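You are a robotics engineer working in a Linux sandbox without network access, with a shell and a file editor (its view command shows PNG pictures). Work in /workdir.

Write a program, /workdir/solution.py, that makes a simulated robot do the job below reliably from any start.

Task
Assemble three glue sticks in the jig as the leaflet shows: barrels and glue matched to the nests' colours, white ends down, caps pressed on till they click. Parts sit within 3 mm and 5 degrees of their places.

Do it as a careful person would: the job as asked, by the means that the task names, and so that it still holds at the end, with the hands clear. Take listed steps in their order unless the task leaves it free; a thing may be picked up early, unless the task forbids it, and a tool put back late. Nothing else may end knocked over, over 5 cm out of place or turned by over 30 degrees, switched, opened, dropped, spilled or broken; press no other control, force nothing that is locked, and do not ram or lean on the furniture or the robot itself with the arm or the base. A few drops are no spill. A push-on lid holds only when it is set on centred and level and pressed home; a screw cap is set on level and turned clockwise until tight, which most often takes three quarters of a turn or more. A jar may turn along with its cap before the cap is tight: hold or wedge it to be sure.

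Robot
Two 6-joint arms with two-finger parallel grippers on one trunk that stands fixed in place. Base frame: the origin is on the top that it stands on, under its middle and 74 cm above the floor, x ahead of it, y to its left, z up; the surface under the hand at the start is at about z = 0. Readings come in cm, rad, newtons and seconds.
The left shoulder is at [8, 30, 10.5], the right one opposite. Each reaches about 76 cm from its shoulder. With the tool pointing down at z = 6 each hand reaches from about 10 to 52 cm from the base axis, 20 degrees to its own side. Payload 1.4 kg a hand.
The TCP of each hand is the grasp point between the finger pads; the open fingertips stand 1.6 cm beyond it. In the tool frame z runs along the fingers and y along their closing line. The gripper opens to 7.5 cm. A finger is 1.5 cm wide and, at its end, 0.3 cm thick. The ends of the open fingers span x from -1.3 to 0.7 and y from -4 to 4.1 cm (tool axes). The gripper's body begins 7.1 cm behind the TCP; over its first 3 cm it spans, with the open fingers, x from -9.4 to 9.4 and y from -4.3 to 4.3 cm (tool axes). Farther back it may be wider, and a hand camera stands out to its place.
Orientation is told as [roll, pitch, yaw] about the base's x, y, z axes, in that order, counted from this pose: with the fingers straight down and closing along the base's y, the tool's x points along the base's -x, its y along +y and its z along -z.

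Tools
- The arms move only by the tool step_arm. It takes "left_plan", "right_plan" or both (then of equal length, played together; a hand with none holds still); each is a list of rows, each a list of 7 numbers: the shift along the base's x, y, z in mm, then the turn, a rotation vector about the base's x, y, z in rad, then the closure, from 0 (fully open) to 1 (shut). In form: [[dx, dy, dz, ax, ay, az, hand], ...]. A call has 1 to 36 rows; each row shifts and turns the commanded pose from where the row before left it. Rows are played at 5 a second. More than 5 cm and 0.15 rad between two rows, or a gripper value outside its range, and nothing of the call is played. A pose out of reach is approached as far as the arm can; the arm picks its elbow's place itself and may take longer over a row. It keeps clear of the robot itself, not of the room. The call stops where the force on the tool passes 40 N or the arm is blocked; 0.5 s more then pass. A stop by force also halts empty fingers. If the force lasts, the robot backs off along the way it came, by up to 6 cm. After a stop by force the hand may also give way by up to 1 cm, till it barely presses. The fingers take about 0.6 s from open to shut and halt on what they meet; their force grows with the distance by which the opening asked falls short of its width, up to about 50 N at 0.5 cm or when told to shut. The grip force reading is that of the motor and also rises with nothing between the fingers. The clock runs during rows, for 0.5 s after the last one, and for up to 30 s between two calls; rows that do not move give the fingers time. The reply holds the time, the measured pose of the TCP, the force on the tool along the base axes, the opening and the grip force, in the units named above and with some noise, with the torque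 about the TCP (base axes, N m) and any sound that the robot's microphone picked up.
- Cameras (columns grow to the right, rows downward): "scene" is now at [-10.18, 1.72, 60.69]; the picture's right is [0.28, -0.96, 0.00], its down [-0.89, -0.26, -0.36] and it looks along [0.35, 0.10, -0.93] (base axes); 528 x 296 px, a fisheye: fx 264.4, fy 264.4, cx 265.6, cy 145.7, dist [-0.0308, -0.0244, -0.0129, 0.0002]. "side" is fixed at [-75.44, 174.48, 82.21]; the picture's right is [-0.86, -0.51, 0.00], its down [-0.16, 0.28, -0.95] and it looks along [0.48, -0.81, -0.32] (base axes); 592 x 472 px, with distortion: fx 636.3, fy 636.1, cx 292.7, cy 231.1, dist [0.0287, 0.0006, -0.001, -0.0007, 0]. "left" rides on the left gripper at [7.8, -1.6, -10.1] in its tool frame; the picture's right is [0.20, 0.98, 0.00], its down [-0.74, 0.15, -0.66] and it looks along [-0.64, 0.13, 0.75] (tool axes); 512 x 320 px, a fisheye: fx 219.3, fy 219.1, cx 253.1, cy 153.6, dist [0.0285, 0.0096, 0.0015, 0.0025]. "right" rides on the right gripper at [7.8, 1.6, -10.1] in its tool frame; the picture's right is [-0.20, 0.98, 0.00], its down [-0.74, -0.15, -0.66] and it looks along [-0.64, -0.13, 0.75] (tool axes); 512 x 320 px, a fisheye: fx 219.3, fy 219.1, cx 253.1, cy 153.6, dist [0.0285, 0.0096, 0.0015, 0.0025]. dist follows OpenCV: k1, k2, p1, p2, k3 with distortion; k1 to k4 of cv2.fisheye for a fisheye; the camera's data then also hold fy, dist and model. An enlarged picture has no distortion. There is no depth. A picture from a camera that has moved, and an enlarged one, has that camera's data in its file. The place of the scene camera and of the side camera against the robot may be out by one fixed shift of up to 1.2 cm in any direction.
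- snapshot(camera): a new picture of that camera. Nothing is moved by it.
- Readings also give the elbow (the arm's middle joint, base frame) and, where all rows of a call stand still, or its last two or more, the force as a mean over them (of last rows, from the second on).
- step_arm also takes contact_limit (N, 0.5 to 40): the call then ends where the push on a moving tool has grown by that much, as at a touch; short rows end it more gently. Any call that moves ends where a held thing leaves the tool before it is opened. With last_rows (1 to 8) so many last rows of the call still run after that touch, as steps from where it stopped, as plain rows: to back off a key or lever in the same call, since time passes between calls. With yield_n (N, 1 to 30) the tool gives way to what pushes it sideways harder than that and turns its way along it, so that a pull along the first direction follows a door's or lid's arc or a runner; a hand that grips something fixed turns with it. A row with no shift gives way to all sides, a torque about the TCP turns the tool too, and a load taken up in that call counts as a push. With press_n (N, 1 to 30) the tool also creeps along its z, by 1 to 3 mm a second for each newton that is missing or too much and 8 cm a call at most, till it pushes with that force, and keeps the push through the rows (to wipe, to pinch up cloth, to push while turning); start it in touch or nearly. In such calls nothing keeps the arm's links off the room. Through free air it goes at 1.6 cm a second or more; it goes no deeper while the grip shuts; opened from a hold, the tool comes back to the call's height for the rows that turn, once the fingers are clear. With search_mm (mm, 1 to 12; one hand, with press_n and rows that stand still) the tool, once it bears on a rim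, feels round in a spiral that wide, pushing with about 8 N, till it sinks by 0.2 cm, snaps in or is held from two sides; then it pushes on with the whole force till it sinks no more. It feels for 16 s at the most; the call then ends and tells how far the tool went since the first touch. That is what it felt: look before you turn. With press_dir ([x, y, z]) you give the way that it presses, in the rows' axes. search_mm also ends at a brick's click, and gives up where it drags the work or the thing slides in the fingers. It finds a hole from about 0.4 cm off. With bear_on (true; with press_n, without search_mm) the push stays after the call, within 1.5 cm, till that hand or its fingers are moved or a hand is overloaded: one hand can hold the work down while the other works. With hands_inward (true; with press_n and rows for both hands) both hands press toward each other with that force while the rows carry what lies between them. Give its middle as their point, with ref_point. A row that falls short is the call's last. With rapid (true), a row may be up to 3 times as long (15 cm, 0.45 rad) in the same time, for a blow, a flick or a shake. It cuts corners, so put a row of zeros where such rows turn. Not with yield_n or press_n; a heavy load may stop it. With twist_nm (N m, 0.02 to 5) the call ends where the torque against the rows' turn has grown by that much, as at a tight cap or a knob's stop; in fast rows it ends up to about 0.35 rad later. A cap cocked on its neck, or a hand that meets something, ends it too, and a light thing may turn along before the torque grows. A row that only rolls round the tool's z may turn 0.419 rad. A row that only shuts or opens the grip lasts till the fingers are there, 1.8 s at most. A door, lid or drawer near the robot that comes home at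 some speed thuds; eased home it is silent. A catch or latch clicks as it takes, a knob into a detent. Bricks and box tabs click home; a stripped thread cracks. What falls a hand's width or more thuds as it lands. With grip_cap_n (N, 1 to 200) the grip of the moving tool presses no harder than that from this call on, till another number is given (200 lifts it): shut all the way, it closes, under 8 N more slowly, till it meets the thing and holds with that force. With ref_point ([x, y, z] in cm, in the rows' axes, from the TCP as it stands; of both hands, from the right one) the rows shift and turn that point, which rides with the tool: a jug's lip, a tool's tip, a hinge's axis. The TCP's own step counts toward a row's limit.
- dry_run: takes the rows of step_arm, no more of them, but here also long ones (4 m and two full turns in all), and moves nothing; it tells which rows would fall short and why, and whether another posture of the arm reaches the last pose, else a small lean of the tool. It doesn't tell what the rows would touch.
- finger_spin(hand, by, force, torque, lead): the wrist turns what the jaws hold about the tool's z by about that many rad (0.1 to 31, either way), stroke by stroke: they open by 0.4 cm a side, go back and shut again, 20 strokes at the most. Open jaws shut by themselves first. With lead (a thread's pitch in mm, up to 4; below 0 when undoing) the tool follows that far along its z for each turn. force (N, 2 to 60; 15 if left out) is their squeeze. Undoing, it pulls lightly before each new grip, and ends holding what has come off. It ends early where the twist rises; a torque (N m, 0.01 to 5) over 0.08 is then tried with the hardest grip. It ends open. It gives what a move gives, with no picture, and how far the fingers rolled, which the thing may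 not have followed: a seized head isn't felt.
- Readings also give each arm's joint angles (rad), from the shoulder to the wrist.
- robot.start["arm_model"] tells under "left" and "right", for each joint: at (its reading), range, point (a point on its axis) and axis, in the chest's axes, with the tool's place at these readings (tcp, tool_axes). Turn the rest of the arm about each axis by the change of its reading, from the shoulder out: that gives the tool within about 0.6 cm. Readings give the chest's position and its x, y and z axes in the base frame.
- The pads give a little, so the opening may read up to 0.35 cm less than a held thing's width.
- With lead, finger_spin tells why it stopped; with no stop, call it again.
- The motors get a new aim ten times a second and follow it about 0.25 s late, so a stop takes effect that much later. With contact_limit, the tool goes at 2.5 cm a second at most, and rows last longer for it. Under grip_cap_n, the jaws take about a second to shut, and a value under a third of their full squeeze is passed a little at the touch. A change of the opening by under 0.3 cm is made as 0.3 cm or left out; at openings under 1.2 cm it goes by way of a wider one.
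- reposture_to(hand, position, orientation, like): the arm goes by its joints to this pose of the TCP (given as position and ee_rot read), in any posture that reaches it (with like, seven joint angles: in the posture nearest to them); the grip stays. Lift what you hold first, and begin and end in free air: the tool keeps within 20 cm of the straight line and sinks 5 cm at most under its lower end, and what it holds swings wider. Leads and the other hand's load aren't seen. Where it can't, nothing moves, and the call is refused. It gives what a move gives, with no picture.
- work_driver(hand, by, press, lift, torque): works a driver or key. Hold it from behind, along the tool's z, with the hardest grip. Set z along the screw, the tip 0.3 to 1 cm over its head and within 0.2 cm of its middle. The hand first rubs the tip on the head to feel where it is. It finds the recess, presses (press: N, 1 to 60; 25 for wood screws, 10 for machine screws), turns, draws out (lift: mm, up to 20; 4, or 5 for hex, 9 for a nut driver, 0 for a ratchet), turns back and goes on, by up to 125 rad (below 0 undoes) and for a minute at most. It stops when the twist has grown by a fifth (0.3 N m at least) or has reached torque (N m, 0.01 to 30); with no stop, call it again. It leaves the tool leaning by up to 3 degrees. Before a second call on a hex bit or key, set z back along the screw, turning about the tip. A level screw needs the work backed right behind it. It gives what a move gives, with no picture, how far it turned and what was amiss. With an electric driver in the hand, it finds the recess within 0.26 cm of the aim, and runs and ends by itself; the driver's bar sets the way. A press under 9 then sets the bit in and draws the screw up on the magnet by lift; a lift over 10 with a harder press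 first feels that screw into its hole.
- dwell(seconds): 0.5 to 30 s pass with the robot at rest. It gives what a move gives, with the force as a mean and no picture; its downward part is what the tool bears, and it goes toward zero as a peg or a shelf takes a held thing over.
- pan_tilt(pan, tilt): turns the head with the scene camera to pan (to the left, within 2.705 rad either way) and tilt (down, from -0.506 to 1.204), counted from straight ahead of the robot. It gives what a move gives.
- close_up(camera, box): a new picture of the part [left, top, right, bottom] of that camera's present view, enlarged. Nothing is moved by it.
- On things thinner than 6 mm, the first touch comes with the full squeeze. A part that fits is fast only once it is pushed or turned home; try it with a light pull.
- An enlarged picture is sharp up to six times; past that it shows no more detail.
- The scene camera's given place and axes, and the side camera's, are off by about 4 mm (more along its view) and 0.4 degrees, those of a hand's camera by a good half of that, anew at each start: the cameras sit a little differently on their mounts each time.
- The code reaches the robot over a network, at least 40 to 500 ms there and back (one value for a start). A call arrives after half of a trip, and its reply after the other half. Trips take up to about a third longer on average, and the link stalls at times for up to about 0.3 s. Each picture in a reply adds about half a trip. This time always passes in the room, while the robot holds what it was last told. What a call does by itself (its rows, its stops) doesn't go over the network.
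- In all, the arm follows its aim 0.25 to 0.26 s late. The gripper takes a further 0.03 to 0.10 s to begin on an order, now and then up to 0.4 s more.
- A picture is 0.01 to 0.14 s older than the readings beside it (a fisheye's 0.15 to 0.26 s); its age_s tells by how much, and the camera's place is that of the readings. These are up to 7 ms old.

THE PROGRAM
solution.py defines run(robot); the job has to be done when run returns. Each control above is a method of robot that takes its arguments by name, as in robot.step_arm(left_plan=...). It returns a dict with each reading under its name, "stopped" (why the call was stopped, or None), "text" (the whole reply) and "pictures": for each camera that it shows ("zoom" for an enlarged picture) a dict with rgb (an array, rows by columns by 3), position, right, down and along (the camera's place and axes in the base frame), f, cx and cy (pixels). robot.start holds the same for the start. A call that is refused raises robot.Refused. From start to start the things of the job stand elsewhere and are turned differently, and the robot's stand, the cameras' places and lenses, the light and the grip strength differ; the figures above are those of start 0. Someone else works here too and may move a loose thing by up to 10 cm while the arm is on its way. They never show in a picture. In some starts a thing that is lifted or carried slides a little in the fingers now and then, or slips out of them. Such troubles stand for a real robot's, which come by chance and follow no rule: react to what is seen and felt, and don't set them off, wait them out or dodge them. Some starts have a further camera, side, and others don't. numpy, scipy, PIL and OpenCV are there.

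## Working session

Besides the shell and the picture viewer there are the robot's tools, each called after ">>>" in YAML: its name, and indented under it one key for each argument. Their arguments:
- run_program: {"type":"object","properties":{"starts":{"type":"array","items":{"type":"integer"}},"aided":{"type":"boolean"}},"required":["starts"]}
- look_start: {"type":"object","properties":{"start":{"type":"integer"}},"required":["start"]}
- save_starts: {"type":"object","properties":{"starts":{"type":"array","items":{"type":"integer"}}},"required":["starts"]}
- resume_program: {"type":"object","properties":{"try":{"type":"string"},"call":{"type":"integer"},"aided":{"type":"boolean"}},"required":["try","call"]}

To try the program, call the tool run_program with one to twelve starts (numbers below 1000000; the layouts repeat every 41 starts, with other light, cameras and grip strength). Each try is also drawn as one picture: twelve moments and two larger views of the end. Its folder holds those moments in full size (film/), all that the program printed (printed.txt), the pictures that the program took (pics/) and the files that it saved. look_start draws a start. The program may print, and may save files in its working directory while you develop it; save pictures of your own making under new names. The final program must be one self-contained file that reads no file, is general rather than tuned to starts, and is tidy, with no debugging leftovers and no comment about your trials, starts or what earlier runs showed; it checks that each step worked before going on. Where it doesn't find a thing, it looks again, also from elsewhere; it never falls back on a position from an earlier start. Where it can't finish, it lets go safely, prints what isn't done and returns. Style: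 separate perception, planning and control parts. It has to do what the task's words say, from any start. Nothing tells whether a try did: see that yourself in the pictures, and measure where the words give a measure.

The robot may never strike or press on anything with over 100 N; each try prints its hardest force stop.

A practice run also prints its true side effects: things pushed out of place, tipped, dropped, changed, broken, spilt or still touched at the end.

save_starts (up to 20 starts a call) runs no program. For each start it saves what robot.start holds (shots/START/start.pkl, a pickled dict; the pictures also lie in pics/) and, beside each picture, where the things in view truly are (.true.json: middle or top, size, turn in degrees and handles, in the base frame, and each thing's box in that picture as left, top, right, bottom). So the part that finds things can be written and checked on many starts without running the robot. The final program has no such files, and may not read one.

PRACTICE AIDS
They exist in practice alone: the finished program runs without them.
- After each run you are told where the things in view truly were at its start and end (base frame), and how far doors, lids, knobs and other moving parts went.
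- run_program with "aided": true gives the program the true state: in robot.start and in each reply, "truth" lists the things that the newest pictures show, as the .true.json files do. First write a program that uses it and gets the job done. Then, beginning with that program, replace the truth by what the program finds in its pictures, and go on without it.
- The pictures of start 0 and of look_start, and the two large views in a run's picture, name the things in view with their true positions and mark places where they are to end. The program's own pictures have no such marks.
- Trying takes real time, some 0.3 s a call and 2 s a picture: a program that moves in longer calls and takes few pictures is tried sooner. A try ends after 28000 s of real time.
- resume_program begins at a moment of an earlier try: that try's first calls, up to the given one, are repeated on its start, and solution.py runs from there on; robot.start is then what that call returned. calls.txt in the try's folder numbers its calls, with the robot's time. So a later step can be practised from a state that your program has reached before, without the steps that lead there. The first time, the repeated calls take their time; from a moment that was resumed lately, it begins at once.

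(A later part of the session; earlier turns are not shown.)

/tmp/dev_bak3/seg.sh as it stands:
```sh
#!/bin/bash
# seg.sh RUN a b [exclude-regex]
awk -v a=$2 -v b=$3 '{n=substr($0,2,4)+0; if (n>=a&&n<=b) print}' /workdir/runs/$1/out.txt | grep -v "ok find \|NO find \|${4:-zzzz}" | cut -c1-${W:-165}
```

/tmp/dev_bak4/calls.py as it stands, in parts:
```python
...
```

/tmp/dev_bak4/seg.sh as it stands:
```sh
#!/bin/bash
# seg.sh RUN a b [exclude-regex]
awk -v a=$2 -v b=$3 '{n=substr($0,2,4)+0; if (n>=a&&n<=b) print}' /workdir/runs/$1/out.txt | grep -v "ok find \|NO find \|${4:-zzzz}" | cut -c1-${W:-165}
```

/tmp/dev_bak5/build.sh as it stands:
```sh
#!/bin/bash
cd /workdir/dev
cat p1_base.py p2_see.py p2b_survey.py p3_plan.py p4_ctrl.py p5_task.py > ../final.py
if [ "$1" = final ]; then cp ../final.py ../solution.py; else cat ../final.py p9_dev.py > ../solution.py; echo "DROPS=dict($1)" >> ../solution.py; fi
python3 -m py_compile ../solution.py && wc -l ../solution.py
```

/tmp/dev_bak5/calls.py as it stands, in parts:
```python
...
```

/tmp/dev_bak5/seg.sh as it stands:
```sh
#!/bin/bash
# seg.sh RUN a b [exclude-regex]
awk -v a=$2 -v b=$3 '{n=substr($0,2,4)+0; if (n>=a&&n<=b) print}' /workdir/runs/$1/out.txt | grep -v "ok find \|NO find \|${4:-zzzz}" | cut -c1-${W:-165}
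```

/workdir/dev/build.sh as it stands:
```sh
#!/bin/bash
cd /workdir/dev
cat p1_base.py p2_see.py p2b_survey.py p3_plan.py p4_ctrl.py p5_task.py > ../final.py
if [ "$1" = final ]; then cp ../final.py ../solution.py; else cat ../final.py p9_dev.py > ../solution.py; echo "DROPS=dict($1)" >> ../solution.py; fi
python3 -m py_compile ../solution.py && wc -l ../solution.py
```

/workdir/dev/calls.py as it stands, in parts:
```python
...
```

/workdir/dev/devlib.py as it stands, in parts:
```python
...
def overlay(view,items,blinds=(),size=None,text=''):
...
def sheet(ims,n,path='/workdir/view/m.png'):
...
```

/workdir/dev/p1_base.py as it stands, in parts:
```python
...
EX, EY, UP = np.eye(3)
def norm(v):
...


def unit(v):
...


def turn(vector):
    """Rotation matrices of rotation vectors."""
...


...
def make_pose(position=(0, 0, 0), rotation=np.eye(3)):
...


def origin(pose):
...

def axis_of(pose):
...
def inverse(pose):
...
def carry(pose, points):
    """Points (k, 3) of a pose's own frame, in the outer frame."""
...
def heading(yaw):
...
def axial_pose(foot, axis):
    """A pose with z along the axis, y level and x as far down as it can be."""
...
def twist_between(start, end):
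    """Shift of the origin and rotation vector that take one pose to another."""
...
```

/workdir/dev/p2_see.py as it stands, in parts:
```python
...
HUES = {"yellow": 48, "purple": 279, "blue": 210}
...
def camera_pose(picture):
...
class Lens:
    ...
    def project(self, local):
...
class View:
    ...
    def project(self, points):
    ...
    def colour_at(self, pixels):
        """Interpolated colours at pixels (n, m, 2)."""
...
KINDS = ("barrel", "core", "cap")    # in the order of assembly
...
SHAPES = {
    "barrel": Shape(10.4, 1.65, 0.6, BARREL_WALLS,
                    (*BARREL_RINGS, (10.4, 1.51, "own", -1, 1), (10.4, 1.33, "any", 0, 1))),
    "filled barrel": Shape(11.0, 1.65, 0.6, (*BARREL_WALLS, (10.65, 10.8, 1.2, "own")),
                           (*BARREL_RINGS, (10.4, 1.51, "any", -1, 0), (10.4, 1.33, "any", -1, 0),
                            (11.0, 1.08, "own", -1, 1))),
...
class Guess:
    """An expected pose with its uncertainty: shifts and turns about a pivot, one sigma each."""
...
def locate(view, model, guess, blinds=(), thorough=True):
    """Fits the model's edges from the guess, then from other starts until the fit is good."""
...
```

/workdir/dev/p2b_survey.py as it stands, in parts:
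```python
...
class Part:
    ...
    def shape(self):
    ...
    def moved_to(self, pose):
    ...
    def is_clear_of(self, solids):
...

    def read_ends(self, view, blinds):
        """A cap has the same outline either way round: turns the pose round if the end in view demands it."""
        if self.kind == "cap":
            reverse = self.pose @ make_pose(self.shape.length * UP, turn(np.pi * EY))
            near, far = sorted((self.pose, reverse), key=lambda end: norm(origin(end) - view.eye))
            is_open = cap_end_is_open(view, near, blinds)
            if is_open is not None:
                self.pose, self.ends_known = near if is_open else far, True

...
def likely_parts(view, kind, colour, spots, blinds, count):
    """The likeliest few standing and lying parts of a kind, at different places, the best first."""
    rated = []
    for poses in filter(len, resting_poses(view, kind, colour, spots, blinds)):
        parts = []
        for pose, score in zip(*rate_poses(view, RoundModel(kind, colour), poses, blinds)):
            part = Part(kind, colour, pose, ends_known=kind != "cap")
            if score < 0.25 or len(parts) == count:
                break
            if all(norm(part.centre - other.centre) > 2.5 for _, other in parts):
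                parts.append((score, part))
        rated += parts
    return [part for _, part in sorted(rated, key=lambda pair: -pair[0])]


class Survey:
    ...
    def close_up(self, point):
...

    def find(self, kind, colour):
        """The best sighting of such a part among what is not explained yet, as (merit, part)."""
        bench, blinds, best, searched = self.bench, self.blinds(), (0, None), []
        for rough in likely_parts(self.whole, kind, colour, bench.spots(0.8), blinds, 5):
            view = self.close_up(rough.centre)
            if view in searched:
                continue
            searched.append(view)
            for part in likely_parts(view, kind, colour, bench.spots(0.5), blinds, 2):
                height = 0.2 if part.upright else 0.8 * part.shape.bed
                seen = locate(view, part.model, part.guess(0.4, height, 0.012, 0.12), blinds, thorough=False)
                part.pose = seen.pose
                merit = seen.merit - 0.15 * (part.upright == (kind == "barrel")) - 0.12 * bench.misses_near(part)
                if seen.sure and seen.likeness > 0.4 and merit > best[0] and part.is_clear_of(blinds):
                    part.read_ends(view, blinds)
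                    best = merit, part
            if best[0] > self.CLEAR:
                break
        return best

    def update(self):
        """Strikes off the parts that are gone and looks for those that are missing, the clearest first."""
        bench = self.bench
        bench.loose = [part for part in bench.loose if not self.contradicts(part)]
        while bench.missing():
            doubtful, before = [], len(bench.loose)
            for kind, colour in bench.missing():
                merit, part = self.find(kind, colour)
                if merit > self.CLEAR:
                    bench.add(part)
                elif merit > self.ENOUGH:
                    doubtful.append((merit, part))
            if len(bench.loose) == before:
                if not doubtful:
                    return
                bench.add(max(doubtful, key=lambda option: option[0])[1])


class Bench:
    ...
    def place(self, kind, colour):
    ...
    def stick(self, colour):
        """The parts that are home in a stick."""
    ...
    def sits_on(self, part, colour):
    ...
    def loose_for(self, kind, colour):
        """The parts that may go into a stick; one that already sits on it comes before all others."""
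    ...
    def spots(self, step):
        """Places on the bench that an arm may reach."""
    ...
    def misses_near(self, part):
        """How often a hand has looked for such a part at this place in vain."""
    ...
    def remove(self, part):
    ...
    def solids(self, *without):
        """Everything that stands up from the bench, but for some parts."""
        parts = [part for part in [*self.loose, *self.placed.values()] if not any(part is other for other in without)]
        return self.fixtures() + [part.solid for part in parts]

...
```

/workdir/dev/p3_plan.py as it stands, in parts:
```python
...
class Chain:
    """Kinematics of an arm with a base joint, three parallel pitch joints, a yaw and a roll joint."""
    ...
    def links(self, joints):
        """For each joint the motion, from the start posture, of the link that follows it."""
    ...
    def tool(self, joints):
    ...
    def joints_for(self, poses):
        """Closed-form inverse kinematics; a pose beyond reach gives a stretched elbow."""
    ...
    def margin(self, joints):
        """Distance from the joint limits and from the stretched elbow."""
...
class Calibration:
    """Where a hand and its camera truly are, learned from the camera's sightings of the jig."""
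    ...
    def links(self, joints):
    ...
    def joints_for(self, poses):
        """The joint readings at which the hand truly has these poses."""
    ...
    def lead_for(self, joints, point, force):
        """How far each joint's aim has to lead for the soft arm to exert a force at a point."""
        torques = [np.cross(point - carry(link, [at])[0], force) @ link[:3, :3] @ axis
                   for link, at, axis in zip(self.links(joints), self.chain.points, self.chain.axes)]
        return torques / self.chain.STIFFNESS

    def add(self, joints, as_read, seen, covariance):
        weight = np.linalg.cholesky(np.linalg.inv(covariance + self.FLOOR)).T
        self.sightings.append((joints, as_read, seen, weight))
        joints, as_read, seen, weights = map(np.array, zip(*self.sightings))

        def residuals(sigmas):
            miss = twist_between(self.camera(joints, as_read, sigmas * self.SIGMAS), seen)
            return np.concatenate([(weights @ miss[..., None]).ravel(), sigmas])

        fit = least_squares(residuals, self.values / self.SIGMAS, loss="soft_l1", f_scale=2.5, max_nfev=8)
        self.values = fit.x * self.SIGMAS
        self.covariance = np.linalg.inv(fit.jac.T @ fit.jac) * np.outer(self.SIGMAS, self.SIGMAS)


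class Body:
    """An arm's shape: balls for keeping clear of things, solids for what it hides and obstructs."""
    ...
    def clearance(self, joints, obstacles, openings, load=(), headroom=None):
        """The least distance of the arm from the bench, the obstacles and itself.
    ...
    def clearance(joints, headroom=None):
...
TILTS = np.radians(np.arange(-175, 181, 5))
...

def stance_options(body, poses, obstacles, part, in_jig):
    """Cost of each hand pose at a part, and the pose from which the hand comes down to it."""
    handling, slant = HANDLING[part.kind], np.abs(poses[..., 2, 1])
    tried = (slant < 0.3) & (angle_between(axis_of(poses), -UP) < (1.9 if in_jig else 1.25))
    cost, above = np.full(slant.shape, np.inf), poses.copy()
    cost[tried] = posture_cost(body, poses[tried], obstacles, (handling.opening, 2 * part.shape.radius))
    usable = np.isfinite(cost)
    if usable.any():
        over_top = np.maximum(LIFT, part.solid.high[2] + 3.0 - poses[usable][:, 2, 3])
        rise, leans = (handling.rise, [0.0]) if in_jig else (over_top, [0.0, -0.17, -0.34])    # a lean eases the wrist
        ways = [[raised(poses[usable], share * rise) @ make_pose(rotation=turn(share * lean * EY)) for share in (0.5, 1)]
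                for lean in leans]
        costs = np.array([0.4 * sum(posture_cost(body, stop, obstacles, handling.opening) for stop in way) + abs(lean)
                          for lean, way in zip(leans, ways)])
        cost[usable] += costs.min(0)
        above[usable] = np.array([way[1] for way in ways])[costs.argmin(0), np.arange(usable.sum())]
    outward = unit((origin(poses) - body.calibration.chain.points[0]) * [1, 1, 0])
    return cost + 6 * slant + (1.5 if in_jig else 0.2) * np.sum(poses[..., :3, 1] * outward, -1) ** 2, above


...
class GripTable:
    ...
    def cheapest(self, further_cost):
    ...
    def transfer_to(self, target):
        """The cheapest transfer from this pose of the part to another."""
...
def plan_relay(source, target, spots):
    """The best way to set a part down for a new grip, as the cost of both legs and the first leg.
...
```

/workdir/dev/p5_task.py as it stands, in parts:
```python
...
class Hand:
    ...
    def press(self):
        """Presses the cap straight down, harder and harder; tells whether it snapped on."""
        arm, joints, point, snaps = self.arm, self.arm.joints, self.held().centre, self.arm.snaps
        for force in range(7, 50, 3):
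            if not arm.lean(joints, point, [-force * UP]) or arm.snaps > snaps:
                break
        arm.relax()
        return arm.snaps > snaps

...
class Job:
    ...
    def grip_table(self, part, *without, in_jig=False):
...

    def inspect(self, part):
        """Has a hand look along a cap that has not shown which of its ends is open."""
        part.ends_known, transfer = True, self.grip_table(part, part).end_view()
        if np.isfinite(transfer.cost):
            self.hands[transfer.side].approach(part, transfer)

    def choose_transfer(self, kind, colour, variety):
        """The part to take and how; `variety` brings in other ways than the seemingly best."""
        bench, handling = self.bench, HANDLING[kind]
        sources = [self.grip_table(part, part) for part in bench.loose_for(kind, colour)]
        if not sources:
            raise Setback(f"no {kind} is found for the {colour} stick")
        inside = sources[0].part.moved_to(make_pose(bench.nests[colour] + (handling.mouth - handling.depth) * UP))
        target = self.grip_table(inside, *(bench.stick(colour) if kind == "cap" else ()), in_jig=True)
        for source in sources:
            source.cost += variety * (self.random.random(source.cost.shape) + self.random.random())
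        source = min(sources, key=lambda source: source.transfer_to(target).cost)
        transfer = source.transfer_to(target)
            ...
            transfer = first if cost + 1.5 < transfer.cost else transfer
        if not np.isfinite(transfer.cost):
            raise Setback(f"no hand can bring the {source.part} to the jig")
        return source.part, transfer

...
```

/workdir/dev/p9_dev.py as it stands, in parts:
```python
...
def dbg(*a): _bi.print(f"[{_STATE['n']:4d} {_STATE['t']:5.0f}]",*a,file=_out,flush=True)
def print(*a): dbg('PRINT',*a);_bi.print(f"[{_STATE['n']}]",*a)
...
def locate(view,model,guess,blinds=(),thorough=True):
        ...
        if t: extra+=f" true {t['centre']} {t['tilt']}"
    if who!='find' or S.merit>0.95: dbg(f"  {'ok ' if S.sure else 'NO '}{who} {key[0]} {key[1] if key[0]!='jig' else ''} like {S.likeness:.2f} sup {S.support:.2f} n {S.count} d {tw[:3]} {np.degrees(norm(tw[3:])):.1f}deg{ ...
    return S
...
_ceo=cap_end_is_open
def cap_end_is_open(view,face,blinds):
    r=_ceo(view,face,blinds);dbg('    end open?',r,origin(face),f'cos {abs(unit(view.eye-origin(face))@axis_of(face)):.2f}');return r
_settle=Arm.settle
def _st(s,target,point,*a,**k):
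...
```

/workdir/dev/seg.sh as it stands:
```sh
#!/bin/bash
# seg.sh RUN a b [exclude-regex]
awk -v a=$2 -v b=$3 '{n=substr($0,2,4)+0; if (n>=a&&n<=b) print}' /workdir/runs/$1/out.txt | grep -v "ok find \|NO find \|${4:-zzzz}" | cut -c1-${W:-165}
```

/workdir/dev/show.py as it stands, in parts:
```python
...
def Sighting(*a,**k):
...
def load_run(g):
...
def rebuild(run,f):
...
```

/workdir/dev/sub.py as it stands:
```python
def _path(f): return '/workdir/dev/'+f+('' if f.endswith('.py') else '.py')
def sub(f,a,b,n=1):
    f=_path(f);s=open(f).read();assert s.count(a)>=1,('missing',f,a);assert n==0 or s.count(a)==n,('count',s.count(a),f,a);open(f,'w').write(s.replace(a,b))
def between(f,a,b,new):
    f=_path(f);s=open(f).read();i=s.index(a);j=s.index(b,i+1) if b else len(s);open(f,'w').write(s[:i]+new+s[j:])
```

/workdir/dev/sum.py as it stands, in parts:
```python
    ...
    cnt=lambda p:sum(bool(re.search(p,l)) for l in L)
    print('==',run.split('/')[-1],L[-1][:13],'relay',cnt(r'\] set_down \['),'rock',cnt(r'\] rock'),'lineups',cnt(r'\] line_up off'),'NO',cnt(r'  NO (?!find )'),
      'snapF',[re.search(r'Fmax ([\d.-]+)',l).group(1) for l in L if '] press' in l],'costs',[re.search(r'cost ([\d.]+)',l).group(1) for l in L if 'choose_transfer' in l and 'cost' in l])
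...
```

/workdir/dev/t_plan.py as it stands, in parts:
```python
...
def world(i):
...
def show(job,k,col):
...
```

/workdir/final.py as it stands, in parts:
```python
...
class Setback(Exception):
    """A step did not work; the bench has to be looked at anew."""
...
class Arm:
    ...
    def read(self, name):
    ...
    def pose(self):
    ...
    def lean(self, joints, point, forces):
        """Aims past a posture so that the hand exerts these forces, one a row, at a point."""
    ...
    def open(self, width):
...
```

```bash
cd /workdir; python3 dev/calls.py 016_start31 402 421 | cut -c1-150; python3 dev/calls.py 021_start3 634 648 | cut -c1-150; cat > /tmp/t.py <<'EOF'
exec(open('/workdir/dev/t_plan.py').read().split("if __name__")[0])
job,bench,yj=world(3)
for k in KINDS[:2]:
    for col in HUES:
        for p in bench.loose_for(k,col)[:1]: bench.remove(p)
        bench.place(k,col)
p=bench.loose_for('cap','blue')[0];src=job.grip_table(p,p);sl=slice(35,46);print(np.degrees(TILTS[sl]));print('src',src.cost[:,0,sl])
for col in HUES:
    t=job.grip_table(p.moved_to(make_pose(bench.nests[col]+10.05*UP)),*bench.stick(col),in_jig=True);print(col,t.cost[:,0,sl])
EOF
python3 /tmp/t.py
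```

```text
402 r 1 [ 0.1 -0.1 -4.6] [ 0.2 -0.  -0. ] pos [29.13 16.18 13.22] rot [  2.2 -31.2  61.5] F [0.7 2.3 1.3] w 3.45 
403 r 1 [ 0.8  0.3 -4.5] [-0.2  0.   0. ] pos [29.22 16.18 12.94] rot [  2.2 -31.3  61.5] F [2.8 7.1 2.1] w 3.45 
404 r 2 [-0.2  0.3 -7.9] [-0.2  0.1  0. ] pos [29.15 16.28 12.48] rot [  2.1 -31.2  61.6] F [-2.5 -4.7 -1.9] w 3.45 
405 r 1 [ 0.5 -0.7 -3.3] [-0.1  0.1 -0. ] pos [29.31 16.33 12.24] rot [  2.1 -31.5  61.5] F [0.8 2.1 2.3] w 3.45 
406 r 1 [-0.4  1.9  3. ] [ 0.3 -0.4 -0. ] pos [29.19 16.35 12.24] rot [  2.1 -31.4  61.5] F [-0.5 -1.7 -1.3] w 3.45 
407 r 3 [-12.1 -20.1 -36.5] [-7.6  3.8  0.2] pos [29.06 16.26 12.03] rot [  1.7 -30.7  62. ] F [-1.8 -4.9  3. ] w 3.45 
408 r 2 [ -4.9  -9.5 -14.4] [-3.2  1.6  0. ] pos [29.09 16.22 12.01] rot [  1.8 -30.7  61.8] F [ 2.8  3.6 11.4] w 3.45 
409 r 2 [ -5.1 -10.  -13.5] [-3.2  1.6  0. ] pos [29.   16.18 11.91] rot [  1.6 -30.6  62. ] F [ 1.2  0.4 12.5] w 3.45 
410 r 2 [ -5.3 -10.4 -12.6] [-3.2  1.6  0. ] pos [29.04 16.04 11.81] rot [  1.6 -30.2  61.9] F [ 0.6  0.8 16.1] w 3.45 
411 r 2 [ -5.5 -10.7 -11.7] [-3.2  1.6  0. ] pos [28.94 16.03 11.74] rot [  1.3 -29.9  62. ] F [ 0.5  0.7 18.3] w 3.45 
412 r 2 [ -5.6 -10.9 -10.8] [-3.2  1.6  0. ] pos [29.04 15.84 11.51] rot [  1.3 -29.4  62. ] F [ 0.6  1.1 20. ] w 3.45 
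413 r 2 [ -5.7 -11.2  -9.9] [-3.2  1.6  0. ] pos [29.52 16.94 12.43] rot [  2.  -33.1  61.2] F [0.7 2.5 1.1] w 3.47 stops so far: 1 stopped in row 2 (
414 r 4 [-10.9 -21.4 -38.5] [-7.8  3.9  0.1] pos [29.28 16.38 12.07] rot [  1.5 -31.2  61.9] F [1.  1.2 9.6] w 3.45 stops so far: 1
415 r 2 [ -5.1 -10.  -15. ] [-3.3  1.7  0. ] pos [29.19 16.4  11.89] rot [  1.1 -31.   62.2] F [-1.8 -3.2 10.4] w 3.45 stops so far: 1
416 r 2 [ -5.4 -10.5 -14.1] [-3.3  1.7  0. ] pos [29.37 16.29 11.82] rot [  1.2 -30.9  62. ] F [-1.7 -4.  13.2] w 3.45 stops so far: 1
417 r 2 [ -5.6 -10.9 -13.1] [-3.3  1.7  0. ] pos [29.28 16.28 11.74] rot [  1.  -30.6  62.2] F [-0.7 -1.8 16.7] w 3.45 stops so far: 1
418 r 2 [ -5.8 -11.2 -12.1] [-3.3  1.7  0. ] pos [29.22 16.01 11.44] rot [  1.  -30.   62.2] F [ 0.3  1.1 22.8] w 3.45 stops so far: 1
419 r 2 [ -5.9 -11.5 -11.2] [-3.3  1.7  0. ] pos [29.2  15.96 11.08] rot [  0.7 -29.3  62.2] F [-0.1  0.4 23.9] w 3.45 stops so far: 1
420 r 2 [ -6.  -11.8 -10.2] [-3.3  1.7  0. ] pos [29.34 16.58 12.08] rot [  1.9 -31.7  61.5] F [-0.5 -0.9  1.4] w 3.45 heard: snap stops so far: 2 sto
421 r 2 [0. 0. 0.] [0. 0. 0.] pos [29.25 16.27 11.43] rot [  1.5 -30.2  61.6] F [-0.7 -0.7 -0.6] w 5.36 stops so far: 2
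634 close_up
635 r 1 [ 0.1  0.1 -4.5] [-0.5  0.3 -0. ] pos [28.35 27.   12.4 ] rot [ 31.7 -82.1 -10.6] F [-1.  -1.3 -0.3] w 3.48 
636 r 1 [ 0.1  0.3 -4.5] [-0.4 -0.   0. ] pos [28.36 27.04 11.85] rot [ 27.8 -82.2  -6.7] F [-0.4 -2.6 -0.4] w 3.48 
637 r 1 [ 0.   0.  -4.5] [ 0.2 -0.1  0. ] pos [28.37 27.12 11.53] rot [ 28.5 -82.2  -7.4] F [-0.1 -0.3  1. ] w 3.48 
638 r 2 [-0.1 -0.7 -8. ] [0.1 0.  0. ] pos [28.34 27.09 10.93] rot [ 30.3 -82.2  -9.1] F [-0.7 -0.6  0.8] w 3.48 
639 r 1 [ 0.2 -0.4 -2.1] [-0.1  0.   0. ] pos [28.3  27.16 10.87] rot [ 32.2 -82.1 -11. ] F [0.6 3.3 0.7] w 3.48 
640 r 1 [0.6 2.3 6.3] [-0.1 -0.5  0.4] pos [28.42 27.21 11.06] rot [ 29.7 -82.7  -8.1] F [-0.6  0.4 -0.2] w 3.48 
641 r 4 [ -2.5 -14.6 -56.2] [-11.3   1.5   1.5] pos [28.57 27.22 10.63] rot [ 17.8 -82.8   4.1] F [-0.8 -1.   3.7] w 3.48 
642 r 2 [ -2.2  -8.8 -24.1] [-4.7  0.9  0.4] pos [28.52 27.26 10.46] rot [ 17.3 -83.    4.8] F [-1.   1.2  9.4] w 3.48 
643 r 2 [ -2.4 -10.2 -23.4] [-4.7  0.9  0.4] pos [28.5  27.22 10.33] rot [ 15.  -82.9   7.2] F [ 0.5  3.5 11.5] w 3.48 
644 r 2 [ -2.6 -11.5 -22.5] [-4.7  1.   0.4] pos [28.61 27.41 11.52] rot [ 40.5 -82.8 -19. ] F [-0.3 -1.1  0. ] w 3.48 stops so far: 1 stopped in row 
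645 r 5 [ -4.1 -15.  -59.5] [-11.1   1.9   0.9] pos [28.49 27.26 10.53] rot [ 15.6 -83.1   6.3] F [ 0.2 -2.7  7.2] w 3.48 stops so far: 1
646 r 2 [ -2.   -8.7 -24.3] [-4.7  0.9  0.4] pos [28.48 27.27 10.37] rot [ 11.2 -82.9  10.9] F [-0.5 -2.8 10.5] w 3.48 stops so far: 1
647 r 2 [ -2.3 -10.1 -23.6] [-4.7  0.9  0.4] pos [28.73 27.52 11.6 ] rot [ 38.9 -83.1 -17.9] F [-1.2 -0.5  1. ] w 3.48 stops so far: 2 stopped in row 
648 r 2 [0. 0. 0.] [0. 0. 0.] pos [28.62 27.28 10.68] rot [ 14.8 -83.1   6.5] F [-0.3 -0.5  0.6] w 5.37 stops so far: 2
[ 0.  5. 10. 15. 20. 25. 30. 35. 40. 45. 50.]
src [[0.8 0.8 0.8 0.8 0.6 0.4 0.4 0.5 0.5 0.6 0.9]
 [0.6 0.5 0.6 0.6 0.7 0.7 0.8 0.8 0.8 0.8 1.2]]
yellow [[5.  1.1 0.5 0.2 0.1 0.2 0.3 0.6 0.7 0.9 1.2]
 [inf inf inf inf inf inf inf inf inf inf 0.9]]
purple [[5.  1.  0.5 0.1 0.1 0.2 0.3 0.5 0.6 0.8 1. ]
 [inf inf inf inf inf inf inf 0.6 0.6 0.7 0.9]]
blue [[6.  1.1 0.4 0.1 0.1 0.2 0.3 0.5 0.6 0.8 1. ]
 [inf inf inf inf inf 0.3 0.3 0.5 0.6 0.7 0.9]]
```

```bash
cd /workdir; cat > /tmp/ed.py <<'EOF'
exec(open('/workdir/dev/sub.py').read())
between('p3_plan','''        torques = [np.cross(point''','    def add(self, joints','''        torques = [np.sum(np.cross(point - carry(link, [at])[..., 0, :], force) * (link[..., :3, :3] @ axis), -1)
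                   for link, at, axis in zip(self.links(joints), self.chain.points, self.chain.axes)]
        return np.stack(torques, -1) / self.chain.STIFFNESS

''')
sub('p3_plan','''def stance_options(''','''def can_press(body, joints, point, forces):
    """For each force and each posture, whether the arm can aim far enough to press down so hard at a point."""
    chain = body.calibration.chain
    aims = joints + np.multiply.outer(forces, body.calibration.lead_for(joints, point, -UP))
    lead = twist_between(chain.tool(joints), chain.tool(aims))
    return ((norm(lead[..., :3]) < 11.8) & (norm(lead[..., 3:]) < 0.43) & (chain.margin(aims) > 0)
            & (body.clearance(aims, [], 2 * SHAPES["cap"].radius) > 0))


def stance_options(''')
sub('p3_plan','''        above[usable] = np.array([way[1]''','''        if in_jig and part.kind == "cap":
            joints = body.calibration.joints_for(poses[usable])
            cost[usable] += 0.5 * (~can_press(body, joints, part.centre, np.arange(20, 41, 4))).sum(0)
        above[usable] = np.array([way[1]''')
between('p5_task','''        for force in range(7, 50, 3):''','''            if not arm.lean(joints''','''        forces = np.arange(7, 45, 3)
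        for force in forces[np.logical_and.accumulate(can_press(arm.body, joints, point, forces))]:
''')
between('p5_task','''        sources = [self.grip_table''','''        if not np.isfinite(transfer.cost):
            raise Setback(f"no hand can bring''','''        parts, under = bench.loose_for(kind, colour), bench.stick(colour) if kind == "cap" else ()
        if not parts:
            raise Setback(f"no {kind} is found for the {colour} stick")
        if kind == "cap" and bench.sits_on(parts[0], colour):
            source = self.grip_table(parts[0], parts[0], *under, in_jig=True)
            transfer = source.cheapest(self.noise(source, variety))
        else:
            inside = parts[0].moved_to(make_pose(bench.nests[colour] + (handling.mouth - handling.depth) * UP))
            target = self.grip_table(inside, *under, in_jig=True)
            sources = [self.grip_table(part, part) for part in parts]
            for source in sources:
                source.cost += self.noise(source, variety)
            source = min(sources, key=lambda source: source.transfer_to(target).cost)
            transfer = source.transfer_to(target)
            if transfer.cost > 4.5:
                cost, first = plan_relay(source, target, self.lookout.staging)
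                transfer = first if cost + 1.5 < transfer.cost else transfer
''')
sub('p5_task','''    def inspect(self, part):''','''    def noise(self, table, variety):
        return variety * (self.random.random(table.cost.shape) + self.random.random())

    def inspect(self, part):''')
sub('p9_dev',"dbg('    end open?',r,","dbg('    end open?',r,f'{_STATE.get(\"flat\",0):.2f}',")
EOF
python3 /tmp/ed.py && dev/build.sh && cat > /tmp/t.py <<'EOF'
exec(open('/workdir/dev/show.py').read().split("if __name__")[0])
run,L=load_run('021_start3');ch=Chain(L['start'],'left');cal=Calibration(ch)
s=L['start'];ar=make_pose(np.array(s['left_position']),Rotation.from_euler('xyz',s['left_ee_rot']).as_matrix()@np.diag([-1.,1,-1]))
body=Body(cal,inverse(ar)@camera_pose(s['pictures']['left']))
for n in (376,422):
    r=[c for c in L['calls'] if c[0]==n][0][3];q=np.array(r['left_joint angles'])[ch.used];P=origin(ch.tool(q))-0.8*UP
    F=np.arange(7,45,3);aims=q+np.multiply.outer(F,cal.lead_for(q,P,-UP));print(F);print(body.clearance(aims,[],3.6),ch.margin(aims),can_press(body,q,P,F)*1)
EOF
python3 /tmp/t.py; python3 dev/t_plan.py 3 10 0 5 | cut -c1-220
```

```text
2031 ../solution.py
[ 7 10 13 16 19 22 25 28 31 34 37 40 43]
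[ 1.66  1.55  1.37  0.81  0.27 -0.26 -0.77 -1.26 -1.73 -2.19 -2.62 -3.04 -3.43] [0.63 0.6  0.58 0.55 0.53 0.51 0.48 0.46 0.43 0.41 0.38 0.36 0.34] [1 1 1 1 1 0 0 0 0 0 0 0 0]
[ 7 10 13 16 19 22 25 28 31 34 37 40 43]
[4.27 3.98 3.69 3.4  3.11 2.82 2.54 2.22 1.88 1.56 1.23 0.91 0.6 ] [0.55 0.54 0.53 0.51 0.5  0.49 0.48 0.47 0.46 0.45 0.43 0.42 0.41] [1 1 1 1 1 1 1 1 1 1 1 1 0]
 3 yj  20 l3.5,h4,65 l4.3,h4,65 l3.7,h4,65 | l0.3,h6,30 l0.1,h6,30 l0.1,h6,30 | l0.8,h2,20 l0.7,h2,20 l0.9,h2,15 | 20
10 yj  10 l3.3,h4,65 l3.8,h4,65 l3.7,h4,65 | l0.6,h7,30 l0.1,h6,30 l0.1,h6,30 | l0.6,h2,20 l1.1,h2,15 r0.6,h2,15 | 19
 0 yj   0 l3.0,h4,65 l3.8,h4,65 l3.8,h4,65 | l0.7,h7,30 l1.7,h6,60 l0.1,h6,30 | r1.8,h2,20 r0.6,h2,15 r0.6,h2,15 | 16
 5 yj   0 l1.2,h5,100R(0)l2.0,h5,65 l1.2,h5,100R(0)r2.8,h5,60 l1.2,h5,100R(0)r2.5,h5,60 | r0.8,h7,30 r0.2,h6,30 r0.2,h6,30 | r1.8,h2,20 r0.6,h2,15 r0.7,h2,15 | 58
```

```bash
cd /workdir; W=200 dev/seg.sh 021_start10 316 435 'settle\|measure_grip\|find_mouth\|sight\|>>' | tail -22; W=200 dev/seg.sh 021_start3 486 640 'settle\|measure_grip\|find_mouth\|>>' | head -40; grep -n " find " runs/021_start10/out.txt | tail -5 | cut -c1-180
```

```text
[ 348   465]     end open? False [35.1  -6.45  2.3 ] cos 0.74
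[ 354   473] take left cap cost 4.1 w 3.4 gamma 57 in_tool [-1.7   0.09  1.28]
[ 363   486] line_up off [0.02 0.01 0.45] tilt 0.3 shift [ 0.15 -0.47  0.35] in_tool [-1.89  0.2   1.34]
[ 367   490] lower cap insert short 0.04 off [-0.01 -0.03  0.04] F [ 0.2 -0.9  0.8]
[ 377   500] press True foot [28.76  9.58  9.97] Fmax 26.9 F [-2.3  0.1  1.6]
[ 380   502]   ok seen_in_seat cap None like 0.71 sup 0.81 n 62 d [ 0.05  0.09 -0.03] 0.4deg centre [29.05  9.18 11.83] tilt 0.4 true [28.1, 10.0, 11.5] 0
[ 381   510] place cap purple
[ 386   510] survey leaflet [46.73 16.54 -6.57] spots 25 
[ 395   520] survey leaflet [46.73 16.54 -6.57] spots 25 
[ 399   526]     end open? False [42.24 -0.63  3.11] cos 0.74
[ 402   526] survey leaflet [46.73 16.54 -6.57] spots 25 
[ 405   537] choose_transfer raised no cap is found for the yellow stick
[ 405   537] PRINT Setback: no cap is found for the yellow stick
[ 407   537]   NO seen_in_seat cap None like 0.09 sup 0.19 n 19 d [-0.07  0.02 -0.45] 0.4deg centre [28.79 17.09 11.05] tilt 0.4 true [28.1, 10.0, 11.5] 0
[ 407   537] check_seat cap yellow
[ 412   537] survey leaflet [46.73 16.54 -6.57] spots 26 
[ 422   547] survey leaflet [46.73 16.54 -6.57] spots 26 
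[ 429   554] survey leaflet [46.73 16.54 -6.57] spots 26 
[ 432   564] choose_transfer raised no cap is found for the yellow stick
[ 432   564] PRINT Setback: no cap is found for the yellow stick
[ 434   564]   NO seen_in_seat cap None like 0.07 sup 0.21 n 21 d [-0.07  0.01 -0.45] 0.4deg centre [28.8  17.08 11.05] tilt 0.4 true [28.1, 10.0, 11.5] 0
[ 434   564] check_seat cap yellow
[ 486   709] take right cap cost 1.9 w 3.48 gamma 55 in_tool [ 1.6  -0.06  1.6 ]
[ 486   709] DROP cap at row 5 of 28
[ 487   712] PRINT Setback: the right arm was stopped on its way: dropped on purpose
[ 492   720]   NO seen_in_seat cap None like 0.12 sup 0.24 n 21 d [-0.09  0.02 -0.56] 0.5deg centre [28.58 26.88 10.94] tilt 0.5 true [27.9, 20.0, 11.5] 0
[ 492   720] check_seat cap yellow
[ 496   720] survey leaflet [46.35 21.22  4.05] spots 6 
[ 505   732] survey leaflet [46.35 21.22  4.05] spots 6 
[ 512   740]     end open? False [ 12.41 -16.82   3.17] cos 0.88
[ 512   740] survey leaflet [46.35 21.22  4.05] spots 6 
[ 515   752] choose_transfer raised no cap is found for the yellow stick
[ 515   752] PRINT Setback: no cap is found for the yellow stick
[ 519   754]   NO seen_in_seat cap None like 0.11 sup 0.20 n 18 d [-0.1   0.   -0.48] 0.0deg centre [28.58 26.87 11.02] tilt 0.0 true [27.9, 20.0, 11.5] 0
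[ 519   754] check_seat cap yellow
[ 524   754] survey leaflet [46.35 21.22  4.05] spots 7 
[ 533   766] survey leaflet [46.35 21.22  4.05] spots 7 
[ 539   774]     end open? False [ 12.42 -16.83   3.17] cos 0.88
[ 540   774]     end open? False [ 12.42 -16.82   3.17] cos 0.88
[ 540   774] survey leaflet [46.35 21.22  4.05] spots 7 
[ 543   787] choose_transfer raised no cap is found for the yellow stick
[ 543   787] PRINT Setback: no cap is found for the yellow stick
[ 545   787]   NO seen_in_seat cap None like 0.14 sup 0.18 n 18 d [-0.01  0.03 -0.05] 0.3deg centre [28.67 26.89 11.45] tilt 0.3 true [27.9, 20.0, 11.5] 0
[ 545   787] check_seat cap yellow
[ 549   787] survey leaflet [46.35 21.22  4.05] spots 5 
[ 558   798] survey leaflet [46.35 21.22  4.05] spots 5 
[ 563   805]     end open? None [ 11.01 -17.44   1.91] cos 0.21
[ 566   805] survey leaflet [46.35 21.22  4.05] spots 5 cap [ 12.4 -17.1   1.9]
[ 572   824]   ok sight cap None like 0.55 sup 0.62 n 61 d [-0.15 -0.43 -0.23] 1.9deg centre [ 12.27 -17.53   1.67] tilt 90.4 true [12.0, -17.1, 1.8] 90
[ 572   824]     end open? True [ 10.86 -17.87   1.68] cos 0.57
[ 572   824] inspect [ 12.27 -17.53   1.67] axis [ 0.97  0.23 -0.01]
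[ 574   829] survey leaflet [46.35 21.22  4.05] spots 5 cap [ 12.3 -17.5   1.7]
[ 574   829] choose_transfer cap [ 12.27 -17.53   1.67] right cost 9.5 stage None
[ 577   845]   ok sight cap None like 0.52 sup 0.73 n 72 d [-0.21  0.11  0.03] 0.8deg centre [ 12.07 -17.42   1.71] tilt 89.7 true [12.0, -17.1, 1.8] 90
[ 577   845]     end open? True [ 10.66 -17.75   1.71] cos 0.33
[ 579   846]   ok sight cap None like 0.50 sup 0.76 n 74 d [ 0.01  0.   -0.05] 0.3deg centre [ 12.07 -17.41   1.67] tilt 89.5 true [12.0, -17.1, 1.8] 90
[ 579   846]     end open? True [ 10.66 -17.75   1.66] cos 0.34
[ 585   855] take right cap cost 9.5 w 3.48 gamma 84 in_tool [0.73 0.1  0.63]
[ 606   880] line_up off [-0.05 -0.03  0.37] tilt 0.7 shift [-0.24  0.05 -0.12] in_tool [0.65 0.03 0.66]
[ 610   886] lower cap insert short 1.51 off [0.03 0.09 1.51] F [-1.8 -4.9 -0.7]
[ 613   892] rock foot [29.15 26.87 11.54]
[ 617   896] lower cap insert short 1.52 off [0.3  0.15 1.52] F [-0.1 -2.7  0.5]
323:[ 541   670]   NO find cap None like 0.94 sup 0.53 n 23 d [ 0.14 -0.23  0.04] 1.8deg centre [  7.69 -23.23   2.09] tilt 89.7 true [28.0, 2.5, 11.5] 0
324:[ 542   670]   NO find cap None like 0.94 sup 0.52 n 22 d [ 0.15 -0.19  0.03] 1.5deg centre [  7.68 -23.19   2.09] tilt 89.7 true [28.0, 2.5, 11.5] 0
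325:[ 543   670]   NO find cap None like 0.92 sup 0.53 n 23 d [ 0.14 -0.23  0.04] 1.9deg centre [  7.68 -23.24   2.09] tilt 89.7 true [28.0, 2.5, 11.5] 0
332:[ 560   691]   ok find cap None like 0.74 sup 0.64 n 54 d [ 0.08 -0.04  0.01] 1.1deg centre [ 7.58 20.49  2.06] tilt 89.8 true [28.1, 10.0, 11.5] 0
333:[ 561   691]   ok find cap None like 0.70 sup 0.64 n 54 d [ 0.18 -0.03  0.02] 1.1deg centre [ 7.68 20.49  2.05] tilt 90.6 true [28.1, 10.0, 11.5] 0
```

```bash
cd /workdir; sed -i 's/2 \* SHAPES\["cap"\].radius) > 0))/2 * SHAPES["cap"].radius) > -1.2))/' dev/p3_plan.py; python3 dev/show.py 021_start10 'who=="find" and 381<n<403' 230 7; cp view/m.png view/m1.png;  python3 dev/show.py 021_start3 'who=="find" and 492<n<513' 230 7
```

```text
41
45
```

View /workdir/view/m1.png

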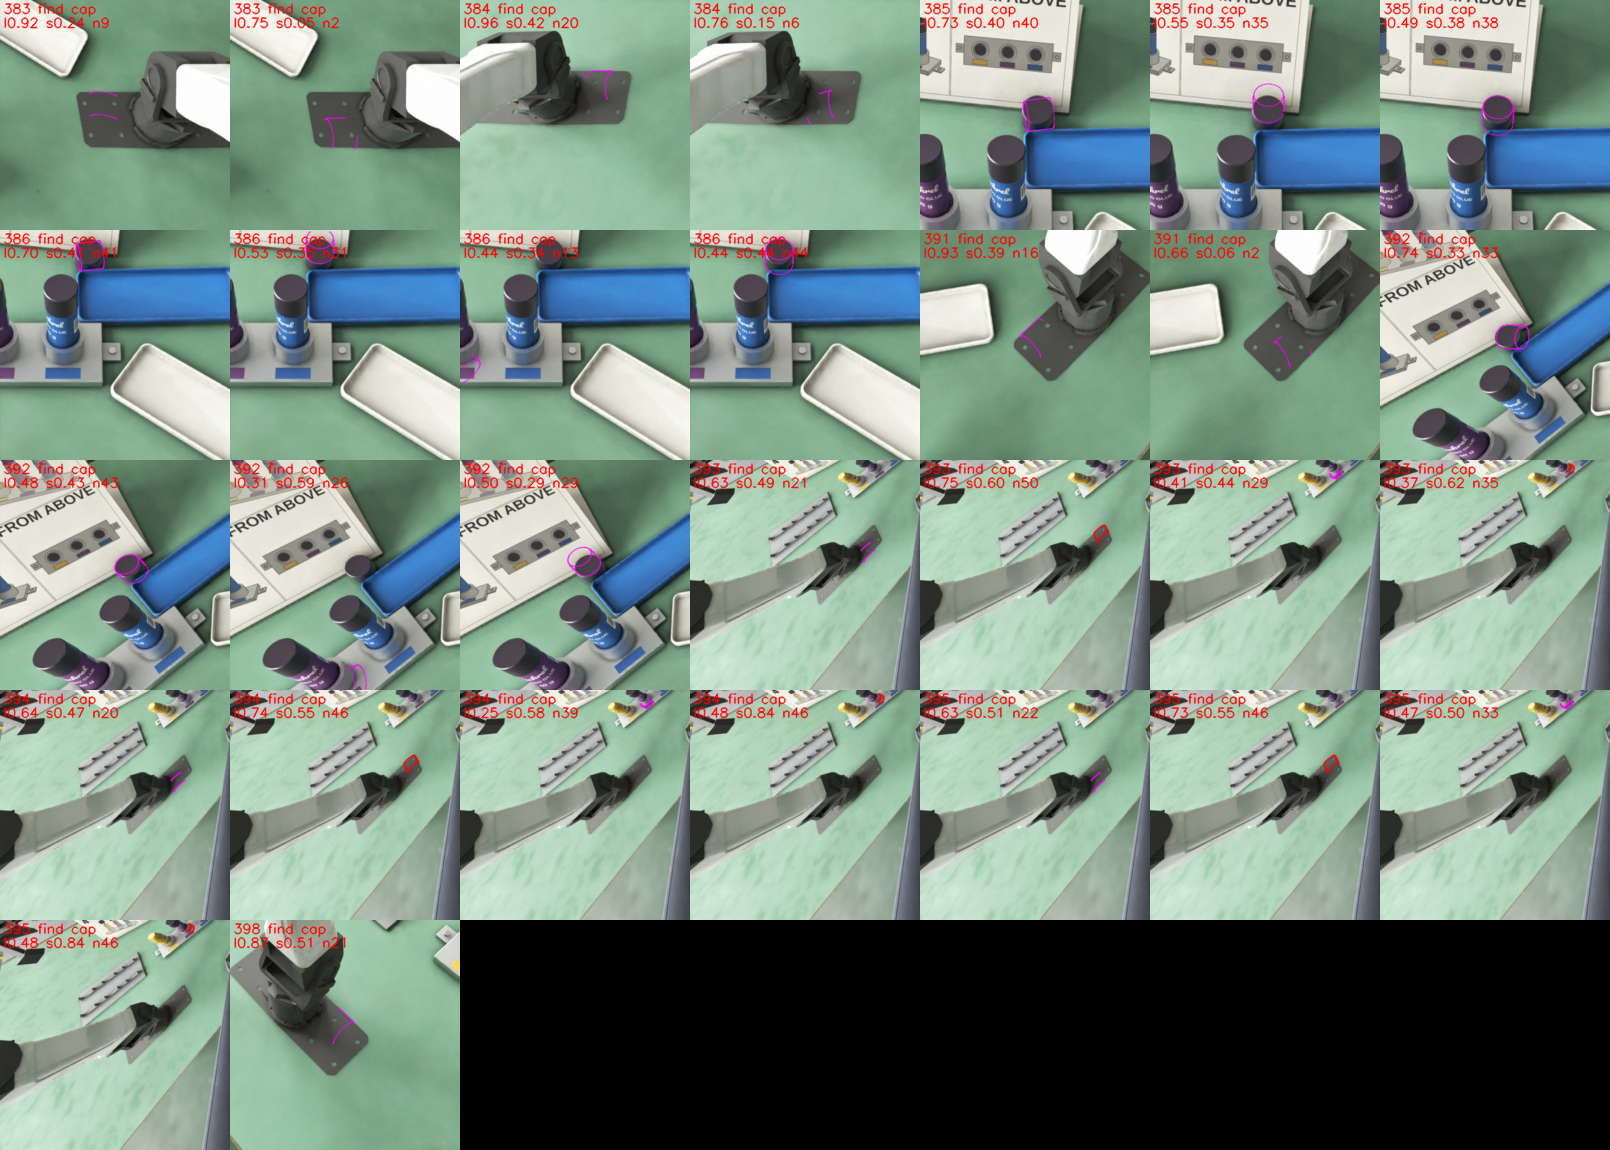

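```bash
cd /workdir; python3 dev/show.py 021_start3 'who=="find" and 492<n<513 and abs(S.pose[0,3]-12.5)<4 and abs(S.pose[1,3]+17)<3' 260 6
```

```text
7
```

View /workdir/view/m.png

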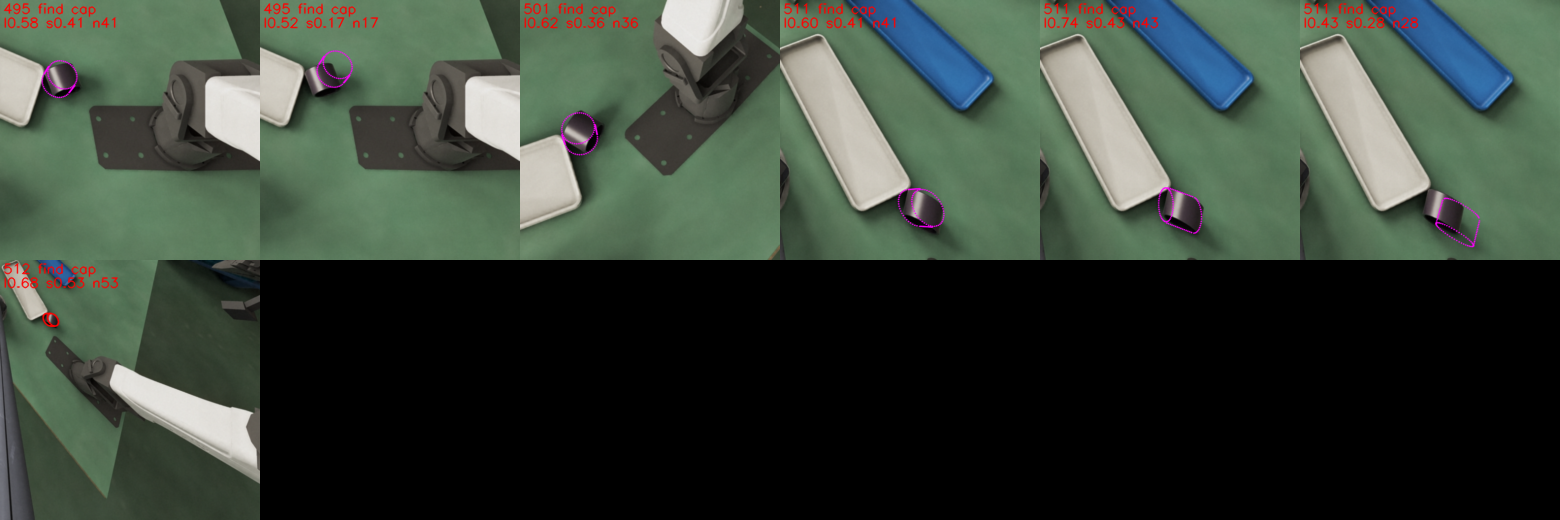

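```bash
cd /workdir; cat > /tmp/ed.py <<'EOF'
exec(open('/workdir/dev/sub.py').read())
between('p2b_survey','    def find(self, kind, colour):','    def update(self):','''    def examine(self, view, part, guess, doubt):
        """Fits a part to a close-up, as (merit, part); `doubt` counts against it."""
        blinds = self.blinds()
        seen = locate(view, part.model, guess, blinds, thorough=False)
        part = part.moved_to(seen.pose)
        if not (seen.sure and seen.likeness > 0.4 and part.is_clear_of(blinds)):
            return 0, None
        part.read_ends(view, blinds)
        return seen.merit - doubt - 0.12 * self.bench.misses_near(part), part

    def find(self, kind, colour):
        """The best sighting of such a part among what is not explained yet, as (merit, part)."""
        blinds, tried, found = self.blinds(), [], [(0, None)]

        def best():
            return max(found, key=lambda option: option[0])

        for rough in likely_parts(self.whole, kind, colour, self.bench.spots(0.8), blinds, 5):
            view = self.close_up(rough.centre)
            if best()[0] <= self.CLEAR and not any(view is other for other, _ in tried):
                for part in likely_parts(view, kind, colour, self.bench.spots(0.5), blinds, 2):
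                    guess = part.guess(0.4, 0.2 if part.upright else 0.8 * part.shape.bed, 0.012, 0.12)
                    found.append(self.examine(view, part, guess, 0.15 * (part.upright == (kind == "barrel"))))
                    tried.append((view, part))
            if best()[0] > self.CLEAR:
                return best()
        for view, part in tried[:6]:    # it may have fallen and lean on something
            for other in part.look_alikes():
                guess = Guess(other.pose, 0.4 * np.eye(3), 0.15 * other.pose[:3, :2].T, other.centre)
                found.append(self.examine(view, other, guess, 0.15))
        return best()

''')
sub('p2b_survey','if best()[0] <= self.CLEAR and not any(','if not any(')
sub('p2b_survey','''    def read_ends(self''','''    def look_alikes(self):
        """The poses that a rough search may have taken for this one: a cap is much the same from all sides."""
        if self.kind != "cap":
            return [self]
        axes = [UP, *unit(heading(np.arange(6) * np.pi / 3) + 1.8 * UP), *heading(np.arange(6) * np.pi / 6)]
        return [self.moved_to(axial_pose(self.centre - self.shape.length / 2 * axis, axis)) for axis in axes]

    def read_ends(self''')
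sub('p2b_survey','''            if all(norm(part.centre - other.centre) > 2.5 for _, other in parts):
''','''            if all(norm(part.centre - other.centre) > 2.5 for _, other in parts) and part.is_clear_of(blinds):
''')
sub('p9_dev',"if who!='find' or S.merit>0.95","if who!='examine' or S.merit>0.95")
sub('p9_dev',"f'{_STATE.get(\"flat\",0):.2f}',","")
sub('p9_dev',"r=_ceo(view,face,blinds);dbg(","r=_ceo(view,face,blinds)\n    if r is not False: dbg(")
sub('p9_dev',"""cos {abs(unit(view.eye-origin(face))@axis_of(face)):.2f}');return r""","""cos {abs(unit(view.eye-origin(face))@axis_of(face)):.2f}')\n    return r""")
EOF
python3 /tmp/ed.py && dev/build.sh; sed -i 's/ok find \\|NO find /ok examine \\|NO examine /' dev/seg.sh; sed -i 's/(?!find )/(?!examine )/g' dev/sum.py; cat > /tmp/t.py <<'EOF'
exec(open('/workdir/dev/show.py').read().split("if __name__")[0])
ims=[]
for g,ns in (('021_start3',(495,501,511)),('021_start10',(385,392,393))):
  run,L=load_run(g)
  for n in ns:
    f=[f for f in L['fits'] if f['pic'][0]==n][0];v,m,gs,bl=rebuild(run,f);p=Part('cap',None,gs.pose,False);t=time.time();res=[]
    for o in p.look_alikes():
        S=locate(v,m,Guess(o.pose,0.4*np.eye(3),0.15*o.pose[:3,:2].T,o.centre),bl,False);res.append(S)
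    S=max(res,key=lambda S:S.merit);q=p.moved_to(S.pose);q.read_ends(v,bl);print(n,f'{S.merit:.2f} {S.support:.2f} {S.likeness:.2f}',q.centre,axis_of(q.pose),q.ends_known,np.array([r.merit for r in res]),round(time.time()-t,1))
for g in ('021_start3','021_start10','021_start23'):
  run,L=load_run(g);o=[]
  for f in L['fits']:
    if f['key'][0]=='cap' and f['who']=='sight':
        S=Sighting(**f['result']);v,m,gs,bl=rebuild(run,f);p=Part('cap',None,S.pose)
        if p.upright: continue
        rev=p.pose@make_pose(2.9*UP,turn(np.pi*EY));face=min((p.pose,rev),key=lambda e:norm(origin(e)-v.eye))
        radii=np.array([0.3,0.6,0.9,1.15,1.3,1.4,1.6,1.66,1.72]);pts=carry(face,np.multiply.outer(radii,heading(np.arange(24)*np.pi/12)));gr=v.colour_at(v.project(pts)).mean(-1)+1e-3
        print(g,f['pic'][0],f'cos {abs(unit(v.eye-origin(face))@axis_of(face)):.2f} even {np.divide(*np.percentile(gr[:5],(10,90))):.2f} rim {np.median(gr[4:6].min(0)/gr[6:].max(0)):.2f} grey {np.median(gr):.0f}')
        ims.append(overlay(v,[(m,S.pose,(0,0,255))],bl,200,f"{f['pic'][0]}"))
sheet(ims,min(8,len(ims)))
EOF
python3 /tmp/t.py
```

```text
2052 ../solution.py
495 0.95 0.59 0.71 [  7.84 -23.4    2.11] [ 0.97 -0.02  0.25] False [0.55 0.52 0.37 0.25 0.5  0.65 0.53 0.95 0.58 0.59 0.88 0.4  0.63] 0.8
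501 0.85 0.37 0.95 [  7.23 -22.39   2.11] [ 0.99 -0.02  0.15] False [0.47 0.48 0.59 0.68 0.14 0.63 0.4  0.85 0.48 0.56 0.81 0.81 0.62] 0.8
511 1.17 0.83 0.68 [ 12.55 -17.23   1.61] [0.97 0.24 0.03] False [0.91 0.72 0.83 0.93 0.9  0.95 0.8  1.15 1.17 0.64 0.95 0.92 0.84] 0.5
385 0.98 0.67 0.61 [42.1  -1.04  2.11] [-0.42  0.09  0.9 ] True [0.78 0.73 0.66 0.96 0.98 0.88 0.7  0.87 0.74 0.78 0.81 0.78 0.81] 0.6
392 0.93 0.66 0.55 [41.59 -1.41  2.14] [-0.38  0.15  0.91] True [0.8  0.8  0.67 0.93 0.86 0.87 0.77 0.91 0.76 0.87 0.87 0.81 0.82] 0.5
393 0.94 0.61 0.68 [ 4.11 23.5   2.09] [0.99 0.02 0.13] False [0.73 0.7  0.81 0.86 0.93 0.49 0.82 0.94 0.84 0.67 0.62 0.7  0.83] 0.8
021_start3 467 cos 0.70 even 0.75 rim 0.32 grey 23
021_start3 472 cos 0.81 even 0.39 rim 0.34 grey 28
021_start3 479 cos 0.02 even 0.78 rim 0.84 grey 30
021_start3 481 cos 0.06 even 0.53 rim 0.79 grey 42
021_start3 572 cos 0.57 even 0.38 rim 0.11 grey 4
021_start3 577 cos 0.33 even 0.28 rim 0.21 grey 4
021_start3 579 cos 0.34 even 0.29 rim 0.19 grey 4
021_start10 346 cos 0.72 even 0.78 rim 0.75 grey 36
021_start10 348 cos 0.74 even 0.80 rim 0.76 grey 41
```

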